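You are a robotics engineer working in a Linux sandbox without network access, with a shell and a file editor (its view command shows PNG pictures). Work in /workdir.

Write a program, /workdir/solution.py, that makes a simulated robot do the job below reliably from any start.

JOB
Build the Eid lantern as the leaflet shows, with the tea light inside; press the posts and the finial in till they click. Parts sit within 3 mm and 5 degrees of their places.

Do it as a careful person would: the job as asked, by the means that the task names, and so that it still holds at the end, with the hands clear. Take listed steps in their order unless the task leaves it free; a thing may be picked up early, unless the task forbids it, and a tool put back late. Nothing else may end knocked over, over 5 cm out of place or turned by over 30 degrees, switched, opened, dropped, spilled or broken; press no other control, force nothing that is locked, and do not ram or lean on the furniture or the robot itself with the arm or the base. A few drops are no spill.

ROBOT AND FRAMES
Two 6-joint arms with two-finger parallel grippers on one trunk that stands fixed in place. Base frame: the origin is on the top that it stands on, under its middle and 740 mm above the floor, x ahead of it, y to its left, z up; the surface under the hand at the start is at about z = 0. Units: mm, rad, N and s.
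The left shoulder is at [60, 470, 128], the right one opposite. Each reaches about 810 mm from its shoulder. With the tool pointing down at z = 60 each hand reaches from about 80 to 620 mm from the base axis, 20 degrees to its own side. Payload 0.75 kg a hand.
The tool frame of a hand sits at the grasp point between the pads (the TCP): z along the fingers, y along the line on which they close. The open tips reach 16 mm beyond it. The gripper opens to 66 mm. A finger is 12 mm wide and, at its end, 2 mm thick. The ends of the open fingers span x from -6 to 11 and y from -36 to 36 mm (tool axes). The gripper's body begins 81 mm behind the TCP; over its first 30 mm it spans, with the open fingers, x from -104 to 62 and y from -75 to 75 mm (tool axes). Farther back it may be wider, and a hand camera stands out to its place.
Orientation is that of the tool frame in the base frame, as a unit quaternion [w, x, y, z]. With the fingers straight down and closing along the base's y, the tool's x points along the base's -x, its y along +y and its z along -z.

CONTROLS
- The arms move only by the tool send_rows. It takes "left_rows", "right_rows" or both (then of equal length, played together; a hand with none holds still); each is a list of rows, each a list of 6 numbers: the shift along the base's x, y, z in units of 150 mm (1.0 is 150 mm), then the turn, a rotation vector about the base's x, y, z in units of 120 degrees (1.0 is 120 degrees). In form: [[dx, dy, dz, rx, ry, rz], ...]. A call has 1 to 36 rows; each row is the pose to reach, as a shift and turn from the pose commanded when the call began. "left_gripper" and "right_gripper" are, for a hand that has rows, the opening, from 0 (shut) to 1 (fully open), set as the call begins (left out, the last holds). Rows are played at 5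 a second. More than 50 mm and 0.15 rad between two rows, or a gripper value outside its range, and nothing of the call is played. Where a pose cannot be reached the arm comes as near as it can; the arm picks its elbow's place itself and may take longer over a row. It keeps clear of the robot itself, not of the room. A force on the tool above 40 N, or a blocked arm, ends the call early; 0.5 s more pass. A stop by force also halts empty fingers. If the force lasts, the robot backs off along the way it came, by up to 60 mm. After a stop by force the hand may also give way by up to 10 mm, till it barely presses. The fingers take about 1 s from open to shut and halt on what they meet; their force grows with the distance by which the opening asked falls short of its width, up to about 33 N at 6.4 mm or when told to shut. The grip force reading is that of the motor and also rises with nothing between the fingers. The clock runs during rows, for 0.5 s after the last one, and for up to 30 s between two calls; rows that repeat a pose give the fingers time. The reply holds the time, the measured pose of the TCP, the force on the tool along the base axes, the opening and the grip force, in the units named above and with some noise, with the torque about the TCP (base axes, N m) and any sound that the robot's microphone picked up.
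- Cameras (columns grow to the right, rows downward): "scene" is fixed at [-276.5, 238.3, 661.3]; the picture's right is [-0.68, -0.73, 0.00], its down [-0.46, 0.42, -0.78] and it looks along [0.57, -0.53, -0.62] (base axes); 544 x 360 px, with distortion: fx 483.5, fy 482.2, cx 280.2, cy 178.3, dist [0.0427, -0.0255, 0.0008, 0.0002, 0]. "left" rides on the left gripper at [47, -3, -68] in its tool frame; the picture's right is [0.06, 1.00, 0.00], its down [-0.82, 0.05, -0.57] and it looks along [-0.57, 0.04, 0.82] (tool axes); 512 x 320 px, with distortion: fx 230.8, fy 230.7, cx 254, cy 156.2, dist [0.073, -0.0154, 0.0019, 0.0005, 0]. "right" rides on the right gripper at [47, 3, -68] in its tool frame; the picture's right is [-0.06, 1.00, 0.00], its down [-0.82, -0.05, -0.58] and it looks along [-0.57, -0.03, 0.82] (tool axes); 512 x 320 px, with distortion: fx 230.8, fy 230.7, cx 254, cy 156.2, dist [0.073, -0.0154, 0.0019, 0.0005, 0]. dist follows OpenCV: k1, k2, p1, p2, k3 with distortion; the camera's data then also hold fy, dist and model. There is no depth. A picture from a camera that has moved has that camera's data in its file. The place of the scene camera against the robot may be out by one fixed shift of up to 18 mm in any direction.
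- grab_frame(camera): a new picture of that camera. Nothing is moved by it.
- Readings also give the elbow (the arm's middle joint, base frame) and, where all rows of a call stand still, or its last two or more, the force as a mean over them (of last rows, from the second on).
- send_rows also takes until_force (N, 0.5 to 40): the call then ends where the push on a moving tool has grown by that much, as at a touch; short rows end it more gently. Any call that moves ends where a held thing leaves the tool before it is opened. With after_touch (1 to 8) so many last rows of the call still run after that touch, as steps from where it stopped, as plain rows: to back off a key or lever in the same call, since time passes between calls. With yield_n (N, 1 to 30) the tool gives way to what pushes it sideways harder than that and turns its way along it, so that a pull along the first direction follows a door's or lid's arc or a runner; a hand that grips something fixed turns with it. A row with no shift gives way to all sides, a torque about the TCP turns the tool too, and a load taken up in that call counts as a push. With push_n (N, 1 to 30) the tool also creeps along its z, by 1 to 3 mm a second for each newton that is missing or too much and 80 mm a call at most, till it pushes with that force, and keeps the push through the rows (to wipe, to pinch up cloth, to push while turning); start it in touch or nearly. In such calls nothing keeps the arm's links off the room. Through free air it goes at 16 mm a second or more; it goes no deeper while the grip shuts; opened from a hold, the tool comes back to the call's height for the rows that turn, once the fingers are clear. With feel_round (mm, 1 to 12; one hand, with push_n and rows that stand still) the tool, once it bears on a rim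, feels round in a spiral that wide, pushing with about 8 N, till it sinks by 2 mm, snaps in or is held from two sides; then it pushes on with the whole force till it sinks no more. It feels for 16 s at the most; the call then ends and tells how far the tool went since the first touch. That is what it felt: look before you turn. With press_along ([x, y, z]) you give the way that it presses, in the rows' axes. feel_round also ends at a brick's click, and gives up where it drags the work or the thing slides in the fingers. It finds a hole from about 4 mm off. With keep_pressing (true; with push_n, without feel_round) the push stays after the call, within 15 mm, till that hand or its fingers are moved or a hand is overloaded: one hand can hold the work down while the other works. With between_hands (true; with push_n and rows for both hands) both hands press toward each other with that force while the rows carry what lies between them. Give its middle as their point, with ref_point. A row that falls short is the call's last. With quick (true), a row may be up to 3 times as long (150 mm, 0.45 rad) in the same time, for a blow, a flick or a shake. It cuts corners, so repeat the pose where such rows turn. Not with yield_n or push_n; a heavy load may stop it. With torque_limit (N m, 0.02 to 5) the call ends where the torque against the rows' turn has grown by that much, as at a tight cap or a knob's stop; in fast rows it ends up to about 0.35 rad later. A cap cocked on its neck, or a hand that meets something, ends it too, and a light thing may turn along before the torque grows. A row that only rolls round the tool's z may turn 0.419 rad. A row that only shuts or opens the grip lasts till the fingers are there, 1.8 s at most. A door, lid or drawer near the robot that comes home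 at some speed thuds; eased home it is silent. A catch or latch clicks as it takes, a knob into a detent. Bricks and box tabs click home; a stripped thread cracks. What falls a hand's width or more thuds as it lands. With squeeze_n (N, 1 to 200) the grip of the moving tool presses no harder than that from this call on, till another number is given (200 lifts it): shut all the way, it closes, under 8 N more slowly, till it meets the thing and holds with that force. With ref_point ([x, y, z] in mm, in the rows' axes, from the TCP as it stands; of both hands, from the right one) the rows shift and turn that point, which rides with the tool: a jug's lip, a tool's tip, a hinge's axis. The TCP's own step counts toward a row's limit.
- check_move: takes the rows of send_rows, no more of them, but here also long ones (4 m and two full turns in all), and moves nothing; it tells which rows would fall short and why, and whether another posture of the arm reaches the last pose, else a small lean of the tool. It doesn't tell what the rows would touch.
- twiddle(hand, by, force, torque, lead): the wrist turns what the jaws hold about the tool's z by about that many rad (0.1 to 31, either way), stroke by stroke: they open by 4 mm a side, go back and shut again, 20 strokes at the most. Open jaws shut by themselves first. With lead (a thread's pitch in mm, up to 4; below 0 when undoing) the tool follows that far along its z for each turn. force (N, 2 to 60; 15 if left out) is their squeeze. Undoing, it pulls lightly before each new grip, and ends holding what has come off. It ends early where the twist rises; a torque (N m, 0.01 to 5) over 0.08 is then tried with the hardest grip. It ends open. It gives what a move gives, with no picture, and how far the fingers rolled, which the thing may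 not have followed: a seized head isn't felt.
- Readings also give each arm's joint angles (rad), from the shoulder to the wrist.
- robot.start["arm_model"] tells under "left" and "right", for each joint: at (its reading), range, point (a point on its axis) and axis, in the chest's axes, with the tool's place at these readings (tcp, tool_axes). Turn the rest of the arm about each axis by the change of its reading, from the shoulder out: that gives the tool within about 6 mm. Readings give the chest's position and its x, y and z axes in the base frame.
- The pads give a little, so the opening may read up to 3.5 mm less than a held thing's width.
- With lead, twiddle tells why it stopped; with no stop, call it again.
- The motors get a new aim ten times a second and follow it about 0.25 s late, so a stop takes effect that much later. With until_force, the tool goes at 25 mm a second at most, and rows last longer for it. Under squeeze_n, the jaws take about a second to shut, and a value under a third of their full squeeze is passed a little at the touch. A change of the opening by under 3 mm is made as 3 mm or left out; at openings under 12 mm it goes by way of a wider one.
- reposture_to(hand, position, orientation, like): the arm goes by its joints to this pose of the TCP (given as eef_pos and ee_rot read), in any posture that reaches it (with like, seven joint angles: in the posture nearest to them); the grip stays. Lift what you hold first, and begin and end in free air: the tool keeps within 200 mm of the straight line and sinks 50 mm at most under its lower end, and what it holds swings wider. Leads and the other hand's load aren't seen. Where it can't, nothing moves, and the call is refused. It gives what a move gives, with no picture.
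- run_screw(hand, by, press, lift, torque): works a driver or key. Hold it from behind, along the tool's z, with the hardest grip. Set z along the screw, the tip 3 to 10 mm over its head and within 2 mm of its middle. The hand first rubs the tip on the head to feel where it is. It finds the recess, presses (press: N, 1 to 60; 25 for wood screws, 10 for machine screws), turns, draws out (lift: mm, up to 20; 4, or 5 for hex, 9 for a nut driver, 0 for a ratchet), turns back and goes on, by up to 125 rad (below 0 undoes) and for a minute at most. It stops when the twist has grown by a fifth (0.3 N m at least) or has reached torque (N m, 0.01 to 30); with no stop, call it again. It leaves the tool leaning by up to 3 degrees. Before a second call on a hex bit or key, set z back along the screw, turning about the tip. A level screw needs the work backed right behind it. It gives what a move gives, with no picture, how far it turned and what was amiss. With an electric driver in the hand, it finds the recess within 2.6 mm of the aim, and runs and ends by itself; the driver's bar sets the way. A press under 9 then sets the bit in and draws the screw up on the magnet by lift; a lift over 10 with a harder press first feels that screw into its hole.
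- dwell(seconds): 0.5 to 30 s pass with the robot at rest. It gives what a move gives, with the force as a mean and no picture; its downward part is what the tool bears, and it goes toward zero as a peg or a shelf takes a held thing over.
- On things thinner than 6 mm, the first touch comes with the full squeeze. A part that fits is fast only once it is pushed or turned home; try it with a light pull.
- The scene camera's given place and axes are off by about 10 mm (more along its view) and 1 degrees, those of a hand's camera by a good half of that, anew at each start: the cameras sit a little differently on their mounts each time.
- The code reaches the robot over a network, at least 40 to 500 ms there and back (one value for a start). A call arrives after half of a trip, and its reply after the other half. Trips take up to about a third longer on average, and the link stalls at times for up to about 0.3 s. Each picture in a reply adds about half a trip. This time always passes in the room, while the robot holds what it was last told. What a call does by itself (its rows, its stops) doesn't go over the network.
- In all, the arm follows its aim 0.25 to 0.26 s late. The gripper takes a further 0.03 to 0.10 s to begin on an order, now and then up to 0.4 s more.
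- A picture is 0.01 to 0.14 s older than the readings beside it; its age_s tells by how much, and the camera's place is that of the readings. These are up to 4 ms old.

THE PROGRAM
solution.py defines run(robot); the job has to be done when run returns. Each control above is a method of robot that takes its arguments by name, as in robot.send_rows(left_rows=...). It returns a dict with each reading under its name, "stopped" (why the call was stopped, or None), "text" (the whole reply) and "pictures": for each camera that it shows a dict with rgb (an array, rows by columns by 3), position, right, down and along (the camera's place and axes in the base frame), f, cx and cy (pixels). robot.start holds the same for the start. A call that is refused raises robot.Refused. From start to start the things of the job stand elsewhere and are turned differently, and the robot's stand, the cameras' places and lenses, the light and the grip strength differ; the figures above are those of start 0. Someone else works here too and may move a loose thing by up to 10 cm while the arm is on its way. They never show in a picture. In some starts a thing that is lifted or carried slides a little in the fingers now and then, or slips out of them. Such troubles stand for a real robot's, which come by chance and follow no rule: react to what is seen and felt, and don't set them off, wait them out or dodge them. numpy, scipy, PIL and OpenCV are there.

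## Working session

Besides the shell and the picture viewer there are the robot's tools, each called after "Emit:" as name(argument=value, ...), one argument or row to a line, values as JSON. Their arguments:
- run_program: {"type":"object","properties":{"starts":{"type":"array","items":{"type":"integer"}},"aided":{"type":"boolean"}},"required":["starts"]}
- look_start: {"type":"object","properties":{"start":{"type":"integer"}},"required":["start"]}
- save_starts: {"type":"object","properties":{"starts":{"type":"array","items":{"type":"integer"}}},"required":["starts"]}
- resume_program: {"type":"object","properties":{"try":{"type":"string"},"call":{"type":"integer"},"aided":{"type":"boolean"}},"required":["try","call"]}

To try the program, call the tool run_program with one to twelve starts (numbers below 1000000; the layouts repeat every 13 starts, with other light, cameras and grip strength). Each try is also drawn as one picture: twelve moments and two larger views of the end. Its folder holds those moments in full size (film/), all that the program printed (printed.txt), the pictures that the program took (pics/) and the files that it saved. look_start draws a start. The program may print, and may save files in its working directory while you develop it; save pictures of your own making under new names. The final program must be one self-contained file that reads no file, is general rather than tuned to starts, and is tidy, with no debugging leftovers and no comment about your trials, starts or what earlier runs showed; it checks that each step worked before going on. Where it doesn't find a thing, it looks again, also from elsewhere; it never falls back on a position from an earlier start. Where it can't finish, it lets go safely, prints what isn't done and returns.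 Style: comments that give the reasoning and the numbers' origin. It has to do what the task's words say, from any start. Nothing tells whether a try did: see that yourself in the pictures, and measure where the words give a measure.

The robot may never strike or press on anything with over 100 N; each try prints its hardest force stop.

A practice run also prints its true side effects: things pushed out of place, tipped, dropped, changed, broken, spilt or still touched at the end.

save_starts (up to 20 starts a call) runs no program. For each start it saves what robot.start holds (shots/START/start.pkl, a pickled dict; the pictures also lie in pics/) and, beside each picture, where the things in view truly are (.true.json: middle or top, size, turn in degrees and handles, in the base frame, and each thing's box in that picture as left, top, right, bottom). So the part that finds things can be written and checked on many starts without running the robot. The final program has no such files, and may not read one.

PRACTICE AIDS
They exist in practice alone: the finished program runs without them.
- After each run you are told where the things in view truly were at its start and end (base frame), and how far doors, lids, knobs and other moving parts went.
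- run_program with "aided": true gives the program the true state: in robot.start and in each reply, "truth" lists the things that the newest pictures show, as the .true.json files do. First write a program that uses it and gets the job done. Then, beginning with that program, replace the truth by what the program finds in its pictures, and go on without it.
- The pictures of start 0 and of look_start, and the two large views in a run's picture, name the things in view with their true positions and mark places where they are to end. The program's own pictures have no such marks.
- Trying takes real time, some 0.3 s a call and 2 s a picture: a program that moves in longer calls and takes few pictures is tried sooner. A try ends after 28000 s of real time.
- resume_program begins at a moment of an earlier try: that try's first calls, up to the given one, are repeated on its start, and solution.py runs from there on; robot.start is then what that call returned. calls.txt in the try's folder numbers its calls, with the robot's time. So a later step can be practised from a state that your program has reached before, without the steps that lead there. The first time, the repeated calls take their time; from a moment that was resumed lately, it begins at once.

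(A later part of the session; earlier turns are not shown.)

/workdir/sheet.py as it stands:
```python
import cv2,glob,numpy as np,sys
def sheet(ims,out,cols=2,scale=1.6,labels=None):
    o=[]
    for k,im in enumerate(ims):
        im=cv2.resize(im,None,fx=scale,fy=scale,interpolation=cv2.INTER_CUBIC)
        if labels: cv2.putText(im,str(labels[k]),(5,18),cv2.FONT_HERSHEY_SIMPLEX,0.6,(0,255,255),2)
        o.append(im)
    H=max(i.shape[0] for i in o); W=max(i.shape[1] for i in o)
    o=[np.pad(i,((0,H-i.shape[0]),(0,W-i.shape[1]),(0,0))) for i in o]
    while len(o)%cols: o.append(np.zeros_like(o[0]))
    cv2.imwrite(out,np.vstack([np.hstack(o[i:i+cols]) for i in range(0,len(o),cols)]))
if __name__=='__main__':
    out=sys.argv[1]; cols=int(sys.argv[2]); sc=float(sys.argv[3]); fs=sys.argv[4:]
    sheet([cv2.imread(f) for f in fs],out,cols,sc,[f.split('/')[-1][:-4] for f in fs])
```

View /workdir/runs/062_start3007/film.png

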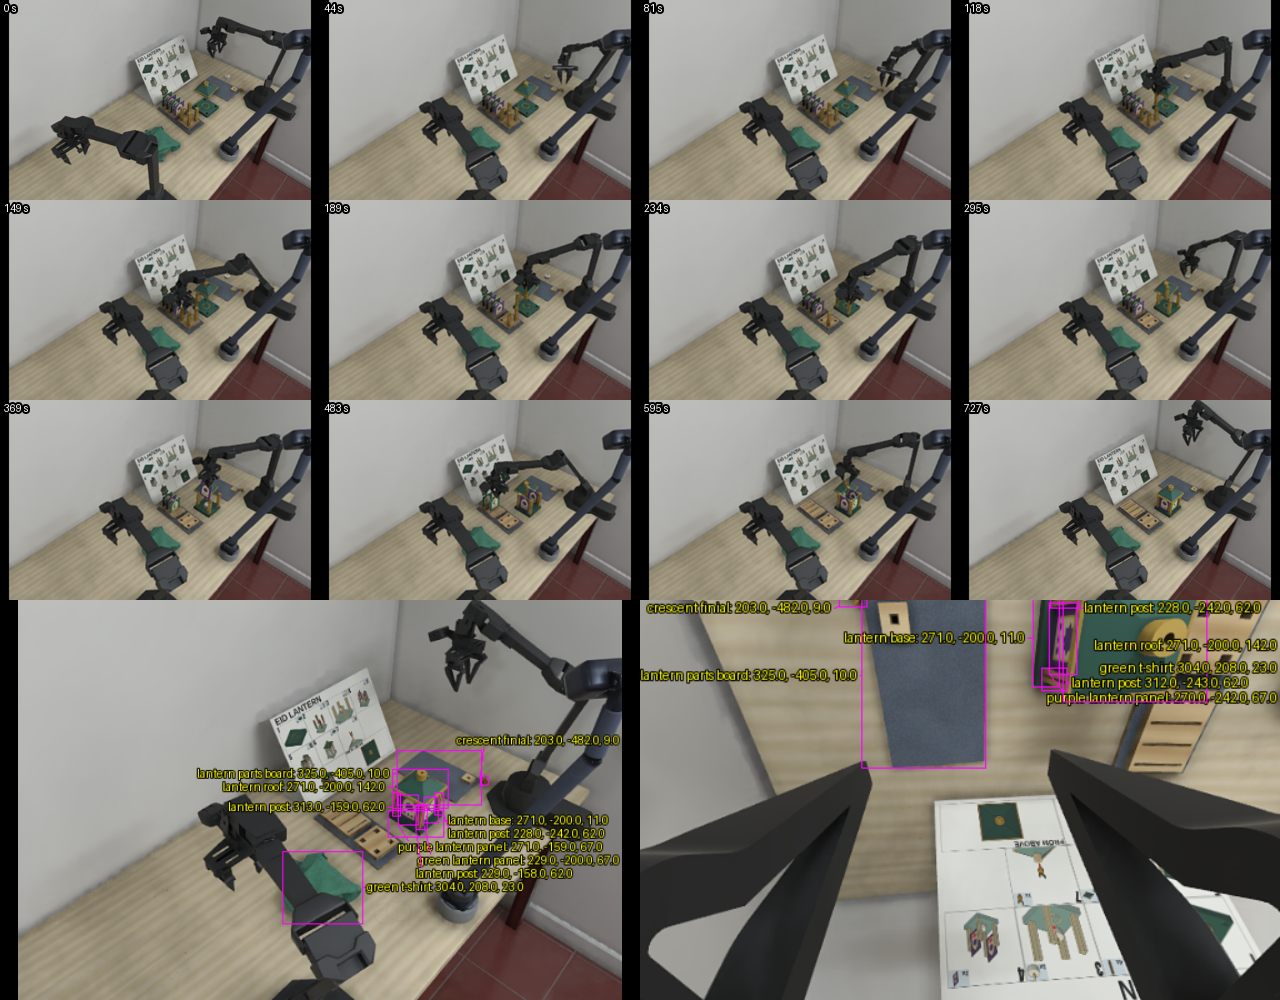

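```bash
cd /workdir; cat runs/062_start3007/printed.txt | tail; tail -45 runs/062_start3007/calls.txt | cut -c1-200; wc -l src/*.py; cat src/g_job.py
```

```text
Stopped: the hand finds no way to take the finial. Not in place: finial.
305 583.5 s send_rows
306 585.7 s send_rows
307 587.5 s send_rows
308 588.0 s grab_frame
309 591.7 s send_rows
310 592.2 s grab_frame
311 594.7 s send_rows
312 595.1 s grab_frame
313 596.7 s send_rows
314 598.0 s send_rows
315 599.4 s send_rows
316 602.0 s send_rows
317 604.2 s send_rows
318 608.8 s send_rows
319 609.3 s grab_frame
320 614.1 s send_rows
321 614.6 s grab_frame
322 619.1 s send_rows
323 620.6 s send_rows
324 622.0 s send_rows
325 623.3 s send_rows
326 624.7 s send_rows
327 626.1 s send_rows
328 627.5 s send_rows
329 628.8 s send_rows
330 630.2 s send_rows
331 631.9 s send_rows
332 632.4 s grab_frame
333 635.4 s send_rows
334 637.3 s send_rows
335 639.5 s send_rows
336 642.0 s send_rows
337 642.4 s grab_frame
338 650.1 s send_rows
339 650.6 s grab_frame
340 651.5 s grab_frame
341 656.5 s send_rows
342 659.1 s send_rows
343 659.5 s grab_frame
344 670.3 s grab_frame
345 687.1 s grab_frame
346 699.9 s grab_frame
347 711.3 s grab_frame
348 721.5 s grab_frame
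349 726.6 s send_rows
    88 src/a_head.py
   368 src/b_vision.py
   155 src/c_shapes.py
   319 src/d_arm.py
   202 src/e_world.py
   367 src/f_eyes.py
   645 src/g_job.py
  2144 total


# ---------------------------------------------------------------- grips and seats

class Grip:
    """How a part is taken: its width between the pads, their opening on the way to it, a function that
    lists the tool's poses for the part's pose, and whether the pads lie on flat faces. Grips are deep, since
    a part may slide down. `views` says how far aside of those poses, and above, the camera sees how it sits."""

    def __init__(self, width, opening, poses, flats=False, views=((0, 45), (0, 85))):
        self.width, self.opening, self.poses, self.flats, self.views = width, opening, poses, flats, views


class Seat:
    """A part's pose on another thing, the turns about its z that are as good, and the height above it
    at which a near miss leaves the part."""

    def __init__(self, on, T, turns, rim):
        self.on, self.pose, self.turns, self.rim = on, T, turns, rim


def pinch(point, heading, lean=0.0):
    """The tool's pose with its fingertips at a point."""
    return shift(*point) @ aimed(heading, lean * DEG) @ shift(*-FINGERTIP)


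def post_poses(T):
    return [T @ pinch((0, 0, POST_LENGTH - 25), heading, lean) for heading in QUARTERS for lean in range(0, 25, 4)]


def fallen_post_poses(places, angles, roll=0):
    """At places along it, at angles to it (0 is from its top) and rolled against its faces, with the tips
    5 mm past its axis, and without the rest of it meeting the hand."""
    grips = [pinch((0, 0, z), way + off * DEG, a) @ shift(z=5)
             for z, way, a, off in itertools.product(places, QUARTERS, angles, sorted({roll, -roll}))]
    grips = [G for G in grips if HAND.distance(apply(inv(G), POST.cloud())) > 5]
    return lambda T: [T @ G for G in grips]


def panel_poses(T):
    """It leans in its slot, and the fingers will set it upright. The camera has to see its near lower corner,
    so the more the hand must lean for reach, the nearer to that edge it grips. Beyond 12 degrees the upper
    corner would be in the pads' shadow; then it grips in the middle, where a slide won't turn the panel."""
    T = flat(*T[:2, 3], yaw_of(T), T[2, 3])
    across = {lean: 22 - 0.7 * lean - PANEL_WIDTH / 2 if lean <= 12 else 0 for lean in range(0, 49, 4)}
    return [T @ turn(Z * a) @ pinch((x, 0, PANEL_HEIGHT - 20), 0, lean) for a in HALVES for lean, x in across.items()]


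def tea_light_poses(T, headings=ALL_ROUND, leans=(0,), height=RING_HEIGHT):
    """As low on its wall as the ring will let the fingertips go."""
    return [pinch(T[:3, 3] + (height + abs(lean) / 10) * Z, heading, lean) @ shift(x=1.5)
            for heading in headings for lean in leans]


def roof_poses(T):
    return [T @ pinch((0, 0, COLLAR_TOP - 16), heading, lean) for heading in QUARTERS for lean in (0, 8, 16, 24)]


def finial_poses(T, leans=(32,), ways=(np.pi,), rolls=(0, 14, -14)):
    """High on the barrel, with the tips past its axis to a millimetre over the table. It has to be stood up
    by a quarter turn, so the hand leans a third of that toward the peg, and the rest back over the roof."""
    x, y, z = apply(T, (0, 0, 12))
    along = flat(x, y, np.arctan2(T[1, 2], T[0, 2]), z)
    return [along @ turn(X * roll * DEG) @ pinch((0, 0, 0), way, lean) @ shift(z=6.5)
            for way in ways for lean in leans for roll in rolls]


def crescent_poses(T, yaw):
    """For the standing finial: on the crescent's solid foot, with the pads in the plane that it is to take."""
    return [pinch(apply(T, (0, 0, 20)), yaw + a, lean) for a in HALVES for lean in range(0, 45, 4)]


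POST_GRIP = Grip(16, 36, post_poses, True)
TEA_LIGHT_GRIP = Grip(38, 62, tea_light_poses)
# A panel's height shows only from the side, and so do the posts under the roof.
PANEL_GRIP = Grip(2, 20, panel_poses, True, [(aside, 45) for aside in (-70, 70, -45, 45)])
ROOF_GRIP = Grip(28, 50, roof_poses, False, [(aside, 45) for aside in (125, -125, 90, -90)])
FINIAL_GRIP = Grip(18, 27, finial_poses)
# Held near its top and at 60 degrees at most, a post can be stood up with the hand clear of the table.
POST_BY_TOP = Grip(16, 30, fallen_post_poses((85, 70), range(-60, 61, 10)), True)
# For fetching them out of a tight spot, any grip will do.
POST_ANYHOW = [Grip(16, 28, fallen_post_poses((50, 70, 30, 92, 8), range(-130, 131, 10), roll), True)
               for roll in (0, 16, 32)]
TEA_LIGHT_ANYHOW = Grip(38, 56, lambda T: tea_light_poses(T, leans=(0, 12, -12, 24, -24, 36)))
FINIAL_ANYHOW = Grip(18, 27, lambda T: finial_poses(T, range(-39, 40, 13), HALVES, range(-28, 29, 14)))


def squared(T, flats):
    """A thing's pose in the tool frame once the pads have shut on it: its axis lies between them,
    and with `flats` a pair of its faces lies against them."""
    axis = T[:3, 2]
    T = shift(*FINGERTIP) @ turn(np.cross(axis, unit(axis * (1, 0, 1)))) @ shift(*-FINGERTIP) @ T
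    if flats:
        T = T @ turn(Z * wrap(np.arctan2(T[1, 1], T[1, 0]), 90 * DEG))
    return shift(y=-T[1, 3]) @ T


# ---------------------------------------------------------------- taking parts and putting them down

class Handling(Bench):
    JOSTLED = spread([1.5, 1.5, 0], [0, 0, 0.8])
    # The pads keep a part in their plane to a few tenths; within it, it may sit anyhow.
    IN_GRIP = spread([1, 0.2, 1], [0.35, 1.5, 0.35])
    CREEP = spread([0.3, 0.05, 0.5], [0.05, 0.3, 0.05])
    DROPPED = spread([1.5, 1.5, 3], [3, 3, 3])
    FAST = spread([0.1] * 3, [0.1, 0.1, 0.3])
    earlier_clicks = 0

    def see(self, *things):
        """Learn from a new picture. Returns those of the things that it does not show."""
        picture = self.arm.look()
        if self.held:
            self.follow_slide(picture)
        missing = self.study(picture, *things)
        if not missing:
            return []
        for root in {thing.root() for thing in missing} - {self.held}:
            self.world.doubt(root, self.sweep_spread.get(root, self.DROPPED) * 0.6)
        return self.study(picture, *things)

    def reconsider(self, picture, part, poses, play):
        """A part's long edges can hide from a plain fit that it has shifted along them. So other poses are
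        tried, each give or take `play`, and one is taken if it fits clearly better. Returns whether one is."""
        world, kept = self.world, part.pose
        best, cov, fit = kept, world.cov.copy(), world.fit([picture], [part])
        merit, count = fit.merits[part] + 0.03, fit.counts[part]
        for T in poses:
            world.put(part, T, play, part.on)
            fit = world.fit([picture], [part])
            if fit.merits[part] > merit and fit.counts[part] > 0.6 * count and fit.shows(part):
                best, merit = fit.poses[part], fit.merits[part]
        part.pose, world.cov = best, cov
        return best is not kept

    def follow_slide(self, picture):
        """The held part may have slid down in the fingers."""
        part, up = self.held, self.arm.tool()[2, :3]
        self.world.doubt(part, self.CREEP)
        # A round part may also roll. One with flat faces turns only as far as its weight has a lever.
        flats = part in self.posts + self.panels
        lever = np.linalg.norm(np.cross(apply(part.pose, part.shape.corners.mean(0)) - FINGERTIP, up))
        play = spread([1.5, 0.15, 2.5], [0.3, 0.8 + lever / 5, 0.3]) if flats else spread([1.5, 0.3, 2.5], [1, 4, 2])
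        lower = [shift(*-drop * up) @ squared(part.pose, flats) for drop in (1, 5, 9, 13)]
        if self.reconsider(picture, part, lower, play):
            self.world.doubt(part, self.IN_GRIP)

    def jostled(self, thing):
        """A thing may have slid a little since it was last seen, and panels may lean the other way."""
        self.world.doubt(thing, self.JOSTLED)
        for panel in self.panels:
            if panel.on is thing is self.rack:
                self.world.doubt(panel, spread([0.3, 0.5, 0], [2, 0, 0.3]))

    def over(self, seat, height, a=0.0):
        return self.world.where(seat.on) @ seat.pose @ flat(0, 0, a, height)

    def way_to(self, part, grip, T, seat=None, ignore=(), coming=(), room=4):
        """Which of a grip's poses is best for a part at T; None if there is none. The hand is to reach the
        seat with it, and to be 12 mm clear of obstacles yet to come, as pressing drags the base that far."""
        obstacles, poses = self.obstacles([part, *ignore]), grip.poses(T)

        def suits(k):
            ends = [self.over(seat, seat.rim, a) @ inv(T) @ poses[k] for a in seat.turns] if seat else []
            return (all(self.best([poses[k]], grip.opening, cloud, 12) is not None for cloud in coming)
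                    and (not seat or self.best(ends, grip.width, obstacles, 6, 30) is not None))
        # What it lies on is no obstacle, as the grips are made to stay just clear of that.
        under = (np.linalg.norm(obstacles[:, :2] - T[:2, 3], axis=1) < 6) & (obstacles[:, 2] < T[2, 3] + 5)
        standing = obstacles[obstacles[:, 2] > obstacles[under, 2].max(initial=0) + 1]
        return self.best(poses, grip.opening, standing, room, suits=suits)

    def take(self, part, grip, seat=None, ignore=()):
        """Shut the fingers on a part, with a look from 60 and from 20 mm above."""
        arm, world, root = self.arm, self.world, part.root()
        # A part is looked for together with what it is on. But the roof hides that, and on the roof
        # the finial hardly shows from above, gold on gold.
        under = part if part is self.roof else part.on or part
        sought = (under,) if under is self.roof else (under, part)
        for _ in range(4):
            # Where room is scarce, less will do; last of all a fingertip may graze an edge.
            ways = (self.way_to(part, grip, world.where(part), seat, ignore, room=room) for room in (4, 1.5, -1))
            k = next((k for k in ways if k is not None), None)
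            if k is None:
                raise Trouble(f"the hand finds no way to take the {part.name}")

            def above(height):
                return self.reachable(backed(grip.poses(world.where(part))[k], height))
            self.travel(above(60), grip.opening)
            self.jostled(root)
            for height in (20, 7):
                missing, idle = self.see(*sought), arm.force[2]
                if missing or not arm.straight(above(height)):
                    break
            if under in missing:
                self.search(root)
                continue
            if root is not self.base:
                self.homes[part] = Seat(part.on, part.pose, HALVES, RACK_DEPTH)
            if missing:
                raise Lost(f"the {part.name} is not where it was")
            if arm.stopped == "out of reach":
                continue
            if arm.force[2] > idle + 7 or not arm.funnel(FINGERTIP, apply(above(0), FINGERTIP), 3.5):
                arm.relax()
            arm.grip(0)
            # The pads give, so the opening reads up to 3.5 mm short; on nothing they read 0.
            # A loose post may be caught by two of its edges, which are 22.6 mm apart.
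            if max(grip.width - 4.5, 0.4) < arm.opening < (23 if root in self.posts else grip.width + 2):
                flats = grip.flats and arm.opening < grip.width + 2
                world.put(part, squared(inv(arm.tool()) @ world.where(part), flats), self.IN_GRIP, arm)
                self.held = part
                return
            arm.grip(grip.opening)
        raise Trouble(f"the {part.name} could not be gripped")

    def pick(self, part, grip, seat=None, ignore=()):
        """Take a part and lift it till it is clear of everything."""
        self.take(part, grip, seat, ignore)
        T = self.world.where(part)
        around = apply(inv(T), self.obstacles())
        lift = next(h for h in range(22, 400, 10) if part.shape.distance(around - h * T[2, :3]) > 6)
        self.arm.straight(self.reachable(raised(self.arm.tool(), lift)), 10, free=False)
        if part is self.finial:
            # Its roll hardly shows before it is taken, and a fit meets the crescent only from within 10 degrees.
            rolled = [part.pose @ turn(Z * roll * DEG) for roll in range(-75, 91, 15)]
            self.reconsider(self.arm.look(), part, rolled, spread([1.5, 0.3, 2.5], [4, 4, 3]))
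            self.world.doubt(part, spread([0, 0, 0], [4, 1, 2]))

    def let_go(self, T, on, opening, play):
        """Open and rise. The part is then thought to be at T on what carries it, give or take `play`."""
        if self.arm.opening < opening - 3:
            self.arm.relax()
            self.arm.grip(opening)
        self.world.put(self.held, T, play, on)
        self.held = None
        self.rise(45)
        self.jostled(self.base)

    def lay(self, T):
        """Lower the held part onto the table or the board, at T, and let go."""
        arm, part = self.arm, self.held
        self.travel(raised(T @ inv(part.pose), 25))
        self.see(part)
        arm.straight(raised(T @ inv(part.pose), 8), 10)
        arm.funnel(part.pose[:3, 3], T[:3, 3] - 3 * Z)
        opening = arm.opening + (20 if part in self.posts else 11)
        self.let_go(T, None, opening, self.sweep_spread[part] * (1, 1, 0.1, 1, 1, 1))

    def set_down(self):
        """Lower whatever is between the fingers till something bears it, and open them."""
        arm = self.arm
        if arm.holding > 0.4:
            arm.funnel(FINGERTIP, apply(arm.tool(), FINGERTIP) * (1, 1, 0))
            arm.relax()
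            arm.grip(arm.opening + 15)

    def put_back(self):
        """Return the held part to where it was taken from."""
        part, home = self.held, self.homes[self.held]
        if home.on is None:
            self.lay(home.pose)
        else:
            self.enter(home, 20, 2, 3)
            self.let_go(home.pose, home.on, self.arm.opening + 15, self.DROPPED / 2)
< truncated lines 319-412 >
...owly, since a jerk can pop the part out again."""
        arm, part = self.arm, self.held
        place = inv(self.world.where(seat.on)) @ self.world.where(part)
        for newtons in range(12, 31, 4):
            if arm.clicks <= self.earlier_clicks:
                arm.push(part.pose[:3, 3], newtons)
        arm.relax(10)
        arm.grip(36)
        clicked = arm.clicks > self.earlier_clicks
        self.let_go(seat.pose if clicked else place, seat.on, 36, self.FAST if clicked else self.DROPPED / 2)
        return clicked

    def way_to_shove(self, part):
        """The tool's pose and its step for pushing a part toward more room with the shut fingertips, or None."""
        arm, T = self.arm, self.world.where(part)
        corners, obstacles = apply(T, part.shape.corners), self.obstacles([part])
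        floor = corners[:, 2].min()
        middle = np.r_[(corners.min(0) + corners.max(0))[:2] / 2, floor + 5]
        standing = obstacles[obstacles[:, 2] > floor + 3]

        def room(p):
            """Tall things count as nearer, and so do the ends of the arm's reach and of the area."""
            away = np.linalg.norm(standing[:, :2] - p[:2], axis=1) - 0.6 * np.minimum(standing[:, 2] - floor, 120)
            return min(away.min(), 480 - np.linalg.norm((p - arm.shoulder)[:2]), *(p[:2] - self.AREA[0] - 40))
        shoves = []
        for way in (about_z(a)[:, 0] for a in ALL_ROUND):
            free = itertools.takewhile(lambda s: part.shape.distance(apply(inv(T), standing - way * s)) > -1.5,
                                       range(10, 81, 10))
            shoves += [(room(middle + way * s), s, way) for s in list(free)[-1:] if s >= 30]
        tilts = [(lean, 0) for lean in (0, 20, -20, 38, -38)] + [(0, roll) for roll in (20, -20, 42, -42)]
        hands = [aimed(a, lean * DEG, roll * DEG) @ shift(*-FINGERTIP) for a in ALL_ROUND[::2] for lean, roll in tilts]
        for _, length, way in sorted(shoves, key=lambda shove: -shove[0]):
            behind = ((middle - corners) @ way).max() + 12
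            starts = [shift(*middle - way * behind) @ hand for hand in hands]

            def suits(k):
                stops = [shift(*way * s) @ starts[k] for s in np.linspace(0, length + 12, 9)]
                return all(arm.joints_for(U) is not None and self.clearance(U, standing, 0) > 1 for U in stops)
            k = self.best(starts, 0, standing, 1, suits=suits)
            if k is not None:
                return starts[k], way * (length + 12)
        return None

    def shove(self, part):
        """Push a small part out of a place where the hand can't take it, and find it again."""
        arm, way = self.arm, self.way_to_shove(part)
        if way:
            start, step = way
            self.travel(raised(start, 35), 0)
            middle, before = part.shape.corners.mean(0), part.pose
            self.see(part)
            start = shift(*apply(part.pose, middle) - apply(before, middle)) @ start
            arm.straight(raised(start, 7))
            if not arm.funnel(FINGERTIP, apply(start, FINGERTIP), 3.5):
                # The tips have touched down, and would jam if they were dragged along.
                start = raised(arm.tool(), 3)
                arm.relax()
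                arm.straight(start, free=False)
            arm.straight(shift(*step) @ start, 10, free=False)
            self.rise(45)
        self.search(part)

    def visit(self, part, grip):
        """Whether one of a grip's views shows a part. If they miss what it stands on, too, that is sought first."""
        missing = []
        for _ in range(2):
            if part.on in missing:
                self.search(part.root())
            for aside, height in grip.views:
                views = [self.reachable(raised(T, height) @ shift(y=aside)) for T in grip.poses(self.world.where(part))]
                k = self.best(views, self.arm.opening, self.obstacles(), headroom=0)
                if k is not None:
                    self.travel(views[k])
                    missing = self.see(part.on, part)
                    if not missing:
                        return True
        return False

    def seated(self, part):
        """Whether a part was last seen down in its seat and upright. A near miss leaves it 4 mm high or more."""
        off = inv(self.seats[part].pose) @ part.pose
        near = np.linalg.norm(off[:2, 3]) < 3 and abs(off[2, 3]) < 2.5
        return part.on is self.seats[part].on and near and tilt_of(off) < 3 * DEG

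    def sits(self, part, grip):
        if not self.visit(part, grip):
            raise Lost(f"the {part.name} is not seen in its place")
        return self.seated(part)

    def recover(self, part, grip):
        """Find a lost part. Near its slot in the rack or near its seat, it may have dropped into that;
        a post may also have landed beside the hole, standing on its peg."""
        if self.held:
            # The fingers may have caught it again by a thin end, such as the tea light's flame.
            self.arm.grip(0)
            self.set_down()
        last, self.held = self.world.where(part)[:2, 3], None
        self.world.put(part, self.world.where(part), self.DROPPED)
        self.rise(45)
        for seat in (self.homes.get(part), self.seats[part]):
            if seat and seat.on and np.linalg.norm(self.over(seat, 0)[:2, 3] - last) < 40:
                self.world.put(part, seat.pose, self.DROPPED, seat.on)
                seen = self.visit(part, grip)
                if part in self.posts:
                    beside = [seat.pose @ shift(x, y, PEG_LENGTH) for x in (-9, 0, 9) for y in (-9, 0, 9)]
                    if self.reconsider(self.arm.look(), part, beside, spread([4, 4, 1], [0.5, 0.5, 12])):
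                        self.world.put(part, part.pose, self.DROPPED, seat.on)
                        seen = self.visit(part, grip)
                if seen:
                    return
        self.search(part)


# ---------------------------------------------------------------- the job

class Job(Handling):
    def __init__(self, robot):
        super().__init__(robot)
        self.to_do = self.posts + [self.tea_light] + self.panels + [self.roof, self.finial]

    def plan(self):
        """Every part's seat, in the leaflet's order.

        The hand will stand the finial up pointing square to the green panels, and its wrist can't do
        that along the line from the shoulder. So the purple panels are to face more nearly that way."""
        x, y, _ = abs(apply(inv(self.base.pose), self.arm.shoulder))
        purple = 0.0 if y > x else 90 * DEG
        self.seats = {post: Seat(self.base, socket, QUARTERS, PEG_LENGTH) for post, socket in zip(self.posts, SOCKETS)}
        self.seats[self.tea_light] = Seat(self.base, shift(z=BASE_TOP), QUARTERS, RING_HEIGHT)
        panels = sorted(self.panels, key=lambda panel: panel.shape is not PANELS["purple"])
        for panel, side in zip(panels, purple + QUARTERS[[0, 2, 1, 3]]):
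            self.seats[panel] = Seat(self.base, turn(Z * side) @ shift(y=42, z=BASE_TOP), HALVES, POST_LENGTH)
        self.seats[self.roof] = Seat(self.base, shift(z=POST_TOP - EAVE_DEPTH), QUARTERS, EAVE_DEPTH)
        self.seats[self.finial] = Seat(self.roof, flat(0, 0, purple + 90 * DEG, COLLAR_TOP), HALVES, FINIAL_PEG)

    @property
    def crescent_grip(self):
        return Grip(3, 28, lambda T: crescent_poses(T, yaw_of(self.over(self.seats[self.finial], 0))), True,
                    [(aside, 45) for aside in (95, -95, 70, -70)])

    def free(self, part):
        """Move a small part aside if the hand won't be able to take it once the earlier parts are in."""
        grip, anyhow = (FINIAL_GRIP, FINIAL_ANYHOW) if part is self.finial else (TEA_LIGHT_GRIP, TEA_LIGHT_ANYHOW)
        order = list(self.seats)
        earlier = [t for t in order[:order.index(part)] if t.root() is not self.base]
        coming = [apply(self.over(self.seats[t], 0), t.shape.cloud()) for t in earlier]
        if self.way_to(part, grip, self.world.where(part), None, earlier, coming) is None:
            self.pick(part, anyhow)
            self.lay(self.free_spot(part.shape.rest, grip, earlier, coming))
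        return True

    def stand_up(self, post):
        """Stand a fallen post on its peg. If it has to be taken in a way that won't do for that,
        it is laid down where there is room for a better grip."""
        grips = [POST_BY_TOP] + POST_ANYHOW
        T = self.world.where(post)
        self.pick(post, next((grip for grip in grips if self.way_to(post, grip, T, room=1.5) is not None), grips[-1]))
        try:
            self.lay(self.free_spot(shift(z=PEG_LENGTH), POST_GRIP))
        except Trouble:
            self.lay(self.free_spot(shift(z=8) @ turn(X * 90 * DEG) @ shift(z=-POST_LENGTH / 2), POST_BY_TOP))

    def set_post(self, post):
        seat = self.seats[post]
        if tilt_of(self.world.where(post)) > 10 * DEG:
            self.stand_up(post)
            return False
        if self.seated(post):
            self.take(post, POST_GRIP)
        else:
            self.pick(post, POST_GRIP, seat)
            self.enter(seat, 36, 5, 8)
        return self.click(seat)

    def set_tea_light(self, light):
        """Square to the base, the hand's body passes between the posts."""
        seat = self.seats[light]
        square_on = Grip(38, 52, lambda T: tea_light_poses(T, yaw_of(self.base.pose) + QUARTERS, height=9))
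        if not self.seated(light):
            if light.on is self.base:
                self.pick(light, square_on, ignore=self.posts)
            else:
                self.free(light)
                self.pick(light, TEA_LIGHT_GRIP)
            # It is round, so it is counted as turned the way that the hand holds it.
            light.pose = light.pose @ turn(Z * -yaw_of(aimed(0) @ light.pose))
            self.enter(seat, 44, 0.5, 3, ignore=self.posts + [self.base])
            self.let_go(seat.pose, self.base, 45, spread([1, 1, 2], [3, 3, 0.01]))
        return self.sits(light, square_on)

    def set_panel(self, panel):
        arm, world, seat = self.arm, self.world, self.seats[panel]
        if not self.seated(panel):
            self.pick(panel, PANEL_GRIP, seat)
            a = self.enter(seat, 2, POST_LENGTH - 14, 0)
            # It goes down till it stands, or till the fingers are about to meet a post.
            posts = np.vstack([apply(world.where(post), POST.cloud()) for post in self.posts])
            lowest = next(h for h in range(0, 200, 2)
                          if self.clearance(self.over(seat, h, a) @ inv(panel.pose), posts, load=False) > 1)
            arm.funnel(panel.pose[:3, 3], self.over(seat, lowest + 1)[:3, 3], 15, 6)
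            # The grooves leave it only its height, and it ends no higher than where it is let go.
            drop = (inv(self.over(seat, 0)) @ world.where(panel))[2, 3]
            self.let_go(seat.pose, self.base, 16, spread([0.3, 0.3, np.clip(drop / 2, 0.7, 3)], [0.2] * 3))
        return self.sits(panel, PANEL_GRIP)

    def set_roof(self, roof):
        """The roof hides the lantern from the hand's camera, so that is looked at from both sides."""
        seat = self.seats[roof]
        if not self.seated(roof):
            self.pick(roof, ROOF_GRIP, seat)
            self.enter(seat, 50, 0, 4, ((110, 35), (-110, 35)))
            self.let_go(seat.pose, self.base, 44, spread([1.5, 1.5, 2.5], [2, 2, 1.5]))
        return self.sits(roof, ROOF_GRIP)

    def set_finial(self, finial):
        """The grip that stands it up holds it from the side, where the wrist gives way under a press.
        So it is only stood in its hole. Then flat pads on the crescent turn it true, and press it from above."""
        seat = self.seats[finial]
        if finial.on is None:
            self.free(finial)
            roughly = Seat(seat.on, seat.pose, np.add.outer(HALVES, np.arange(-30, 31, 15) * DEG).ravel(), seat.rim)
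            self.pick(finial, FINIAL_GRIP, roughly)
            a = self.enter(roughly, 20, 3, 3)
            self.let_go(seat.pose @ flat(0, 0, a, 1), seat.on, 36, spread([0.3, 0.3, 1], [1.5, 1.5, 4]))
        if not self.visit(finial, self.crescent_grip):
            raise Lost("the finial does not stand in its hole")
        self.take(finial, self.crescent_grip)
        return self.click(seat) and self.sits(finial, self.crescent_grip)

    def do(self, step, part, grip):
        """Repeat a step till it works. A part that is lost on the way is found again. After any other trouble
        a held part is put back, to be taken afresh, and a small one that lies badly is pushed elsewhere."""
        self.earlier_clicks, troubles, last = self.arm.clicks, 0, None
        for _ in range(16):
            try:
                if isinstance(last, Lost):
                    self.recover(part, grip)
                elif self.held:
                    self.put_back()
                elif last and part is not self.roof and part.on is None:
                    self.shove(part)
                last = None
                if step(part):
                    return
            except Lost as loss:
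                last = loss
            except Trouble as trouble:
                last, troubles = trouble, troubles + 1
                if troubles == 6:
                    raise
        raise Trouble(f"the {part.name} does not stay in its place")

    def make_room(self):
        """Where this fails, it is tried again when the part's turn has come."""
        for part, grip in ((self.tea_light, TEA_LIGHT_GRIP), (self.finial, FINIAL_GRIP)):
            with contextlib.suppress(Trouble):
                self.do(self.free, part, grip)

    def assemble(self):
        steps = {POST: (self.set_post, POST_GRIP), TEA_LIGHT: (self.set_tea_light, TEA_LIGHT_GRIP),
                 ROOF: (self.set_roof, ROOF_GRIP), FINIAL: (self.set_finial, self.crescent_grip)}
        for part in [part for part in self.seats if part in self.to_do]:
            step, grip = steps.get(part.shape, (self.set_panel, PANEL_GRIP))
            self.do(step, part, grip)
            self.to_do.remove(part)

    def withdraw(self):
        """Take the hand away. What it still holds is put back, or else set down where it is."""
            if self.held:
                self.put_back()
        with contextlib.suppress(Trouble, Lost):
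            self.set_down()
        self.held = None
        with contextlib.suppress(Trouble):
            self.rise(80)


def run(robot):
    job = Job(robot)
    try:
        job.survey()
        job.plan()
        job.make_room()
        job.assemble()
        print("The lantern is built.")
    except Exception as trouble:  # whatever it was, the hand must not be left holding or pressing
        print(f"Stopped: {trouble}. Not in place: {', '.join(part.name for part in job.to_do)}.")
    job.withdraw()
```

```bash
cd /workdir && cat pix.py; cat build.sh; cat x_all.py; cat ev.sh; ls runs/062_start3007/pics | head -30; head -60 runs/062_start3007/calls.txt | cut -c1-100 | paste - - - 
```

```text
import glob,cv2,sys
from sheet import sheet
def pics(d):
    calls=[int(l.split()[0]) for l in open(d+'/calls.txt') if 'grab_frame' in l]
    P=sorted(glob.glob(d+'/pics/*_right.png'))[1:]
    return dict(zip(calls[-len(P):],P))
if __name__=='__main__':
    ims=[];lab=[]
    for a in sys.argv[1:]:
        r,lo,hi=a.split(':'); m=pics('runs/'+r)
        for c in m:
            if int(lo)<=c<=int(hi): ims.append(cv2.resize(cv2.imread(m[c]),None,fx=1.25,fy=1.25)); lab.append(c)
    sheet(ims,'/tmp/a.png',3,1,lab)
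#!/bin/bash
# build.sh [experiment file]: with a file, a development build; without, the final program
cd /workdir
if [ -n "$1" ]; then cat src/*.py devhooks.py "$@" > solution.py; else cat src/*.py > solution.py; fi
python3 -m py_compile solution.py && wc -l solution.py
CP=[-1]
@hook(Job,'__init__')
def _(old,s,robot):
    old(s,robot); DEV['job']=s
@hook(Job,'plan')
def _(old,s):
    old(s); checkpoint(s,'survey')
@hook(Job,'do')
def _(old,s,*a):
    CP[0]+=1
    try: old(s,*a)
    except Exception:
        log(traceback.format_exc()); checkpoint(s,'fail'); raise
    checkpoint(s,'%02d'%CP[0])
@hook(Job,'survey')
def _(old,s):
    try: old(s)
    except Exception:
        log(traceback.format_exc()); raise
final_run=run
def run(robot):
    if 'RESUME' not in globals(): return final_run(Rec(robot))
    J=begin(robot,RESUME); J.robot.n=CALL; CP[0]=FIRST-1
    J.to_do=list(J.seats)[max(FIRST-2,0):]
    try:
        globals().get('prelude',lambda J:0)(J)
        if FIRST<2: CP[0]=-1; J.make_room()
        J.assemble(); print('built')
    except Exception as e:
        log(traceback.format_exc()); print('FAILED',repr(e))
    J.withdraw()
#!/bin/bash
# events and attempts per step of a run
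for d in runs/$1_start*; do
 echo -n "${d#runs/}: "; awk '/== checkpoint/{if($3!="survey"&&$3>="02")printf "%d",n; n=0} /look/&&prev~/inch|push/{n++} !/!!/{prev=$0}' $d/log.txt; echo " $(cat $d/printed.txt | head -3 | cut -c1-200)"
 grep -h "!!\|MISSING\|pop\|thud" $d/log.txt | sed -e 's/  */ /g' -e 's/look .*MISSING/MISSING/' -e 's/grip.*//' | cut -c1-${2:-120} | sed 's/^/      /'
done
000_left.json
000_left.png
000_right.json
000_right.png
000_scene.json
000_scene.png
005_right.json
005_right.png
007_right.json
007_right.png
010_right.json
010_right.png
012_right.json
012_right.png
015_right.json
015_right.png
018_right.json
018_right.png
021_right.json
021_right.png
024_right.json
024_right.png
026_right.json
026_right.png
027_right.json
027_right.png
029_right.json
029_right.png
032_right.json
032_right.png
1 2.6 s send_rows	2 4.7 s send_rows	3 6.0 s reposture_to
4 6.5 s grab_frame	5 9.4 s send_rows	6 10.0 s grab_frame
7 12.3 s send_rows	8 12.8 s grab_frame	9 15.1 s send_rows
10 15.6 s grab_frame	11 19.0 s send_rows	12 19.4 s grab_frame
13 44.0 s send_rows	14 57.1 s grab_frame	15 61.5 s send_rows
16 62.0 s grab_frame	17 63.8 s send_rows	18 74.5 s grab_frame
19 77.9 s grab_frame	20 81.2 s grab_frame	21 84.7 s grab_frame
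22 93.2 s send_rows	23 93.7 s grab_frame	24 96.9 s send_rows
25 97.4 s grab_frame	26 99.4 s send_rows	27 100.8 s send_rows
28 102.1 s send_rows	29 103.4 s send_rows	30 104.7 s send_rows
31 106.1 s send_rows	32 108.4 s send_rows	33 110.6 s send_rows
34 112.9 s send_rows	35 113.3 s grab_frame	36 115.7 s send_rows
37 116.1 s grab_frame	38 118.2 s send_rows	39 119.6 s send_rows
40 120.9 s send_rows	41 122.2 s send_rows	42 123.6 s send_rows
43 124.9 s send_rows	44 126.3 s send_rows	45 127.6 s send_rows
46 129.3 s send_rows	47 129.7 s grab_frame	48 132.5 s send_rows
49 134.3 s send_rows	50 137.4 s send_rows	51 139.4 s send_rows
52 141.6 s send_rows	53 142.9 s reposture_to	54 145.7 s send_rows
55 146.1 s grab_frame	56 149.0 s send_rows	57 149.4 s grab_frame
58 151.2 s send_rows	59 152.6 s send_rows	60 153.9 s send_rows
```

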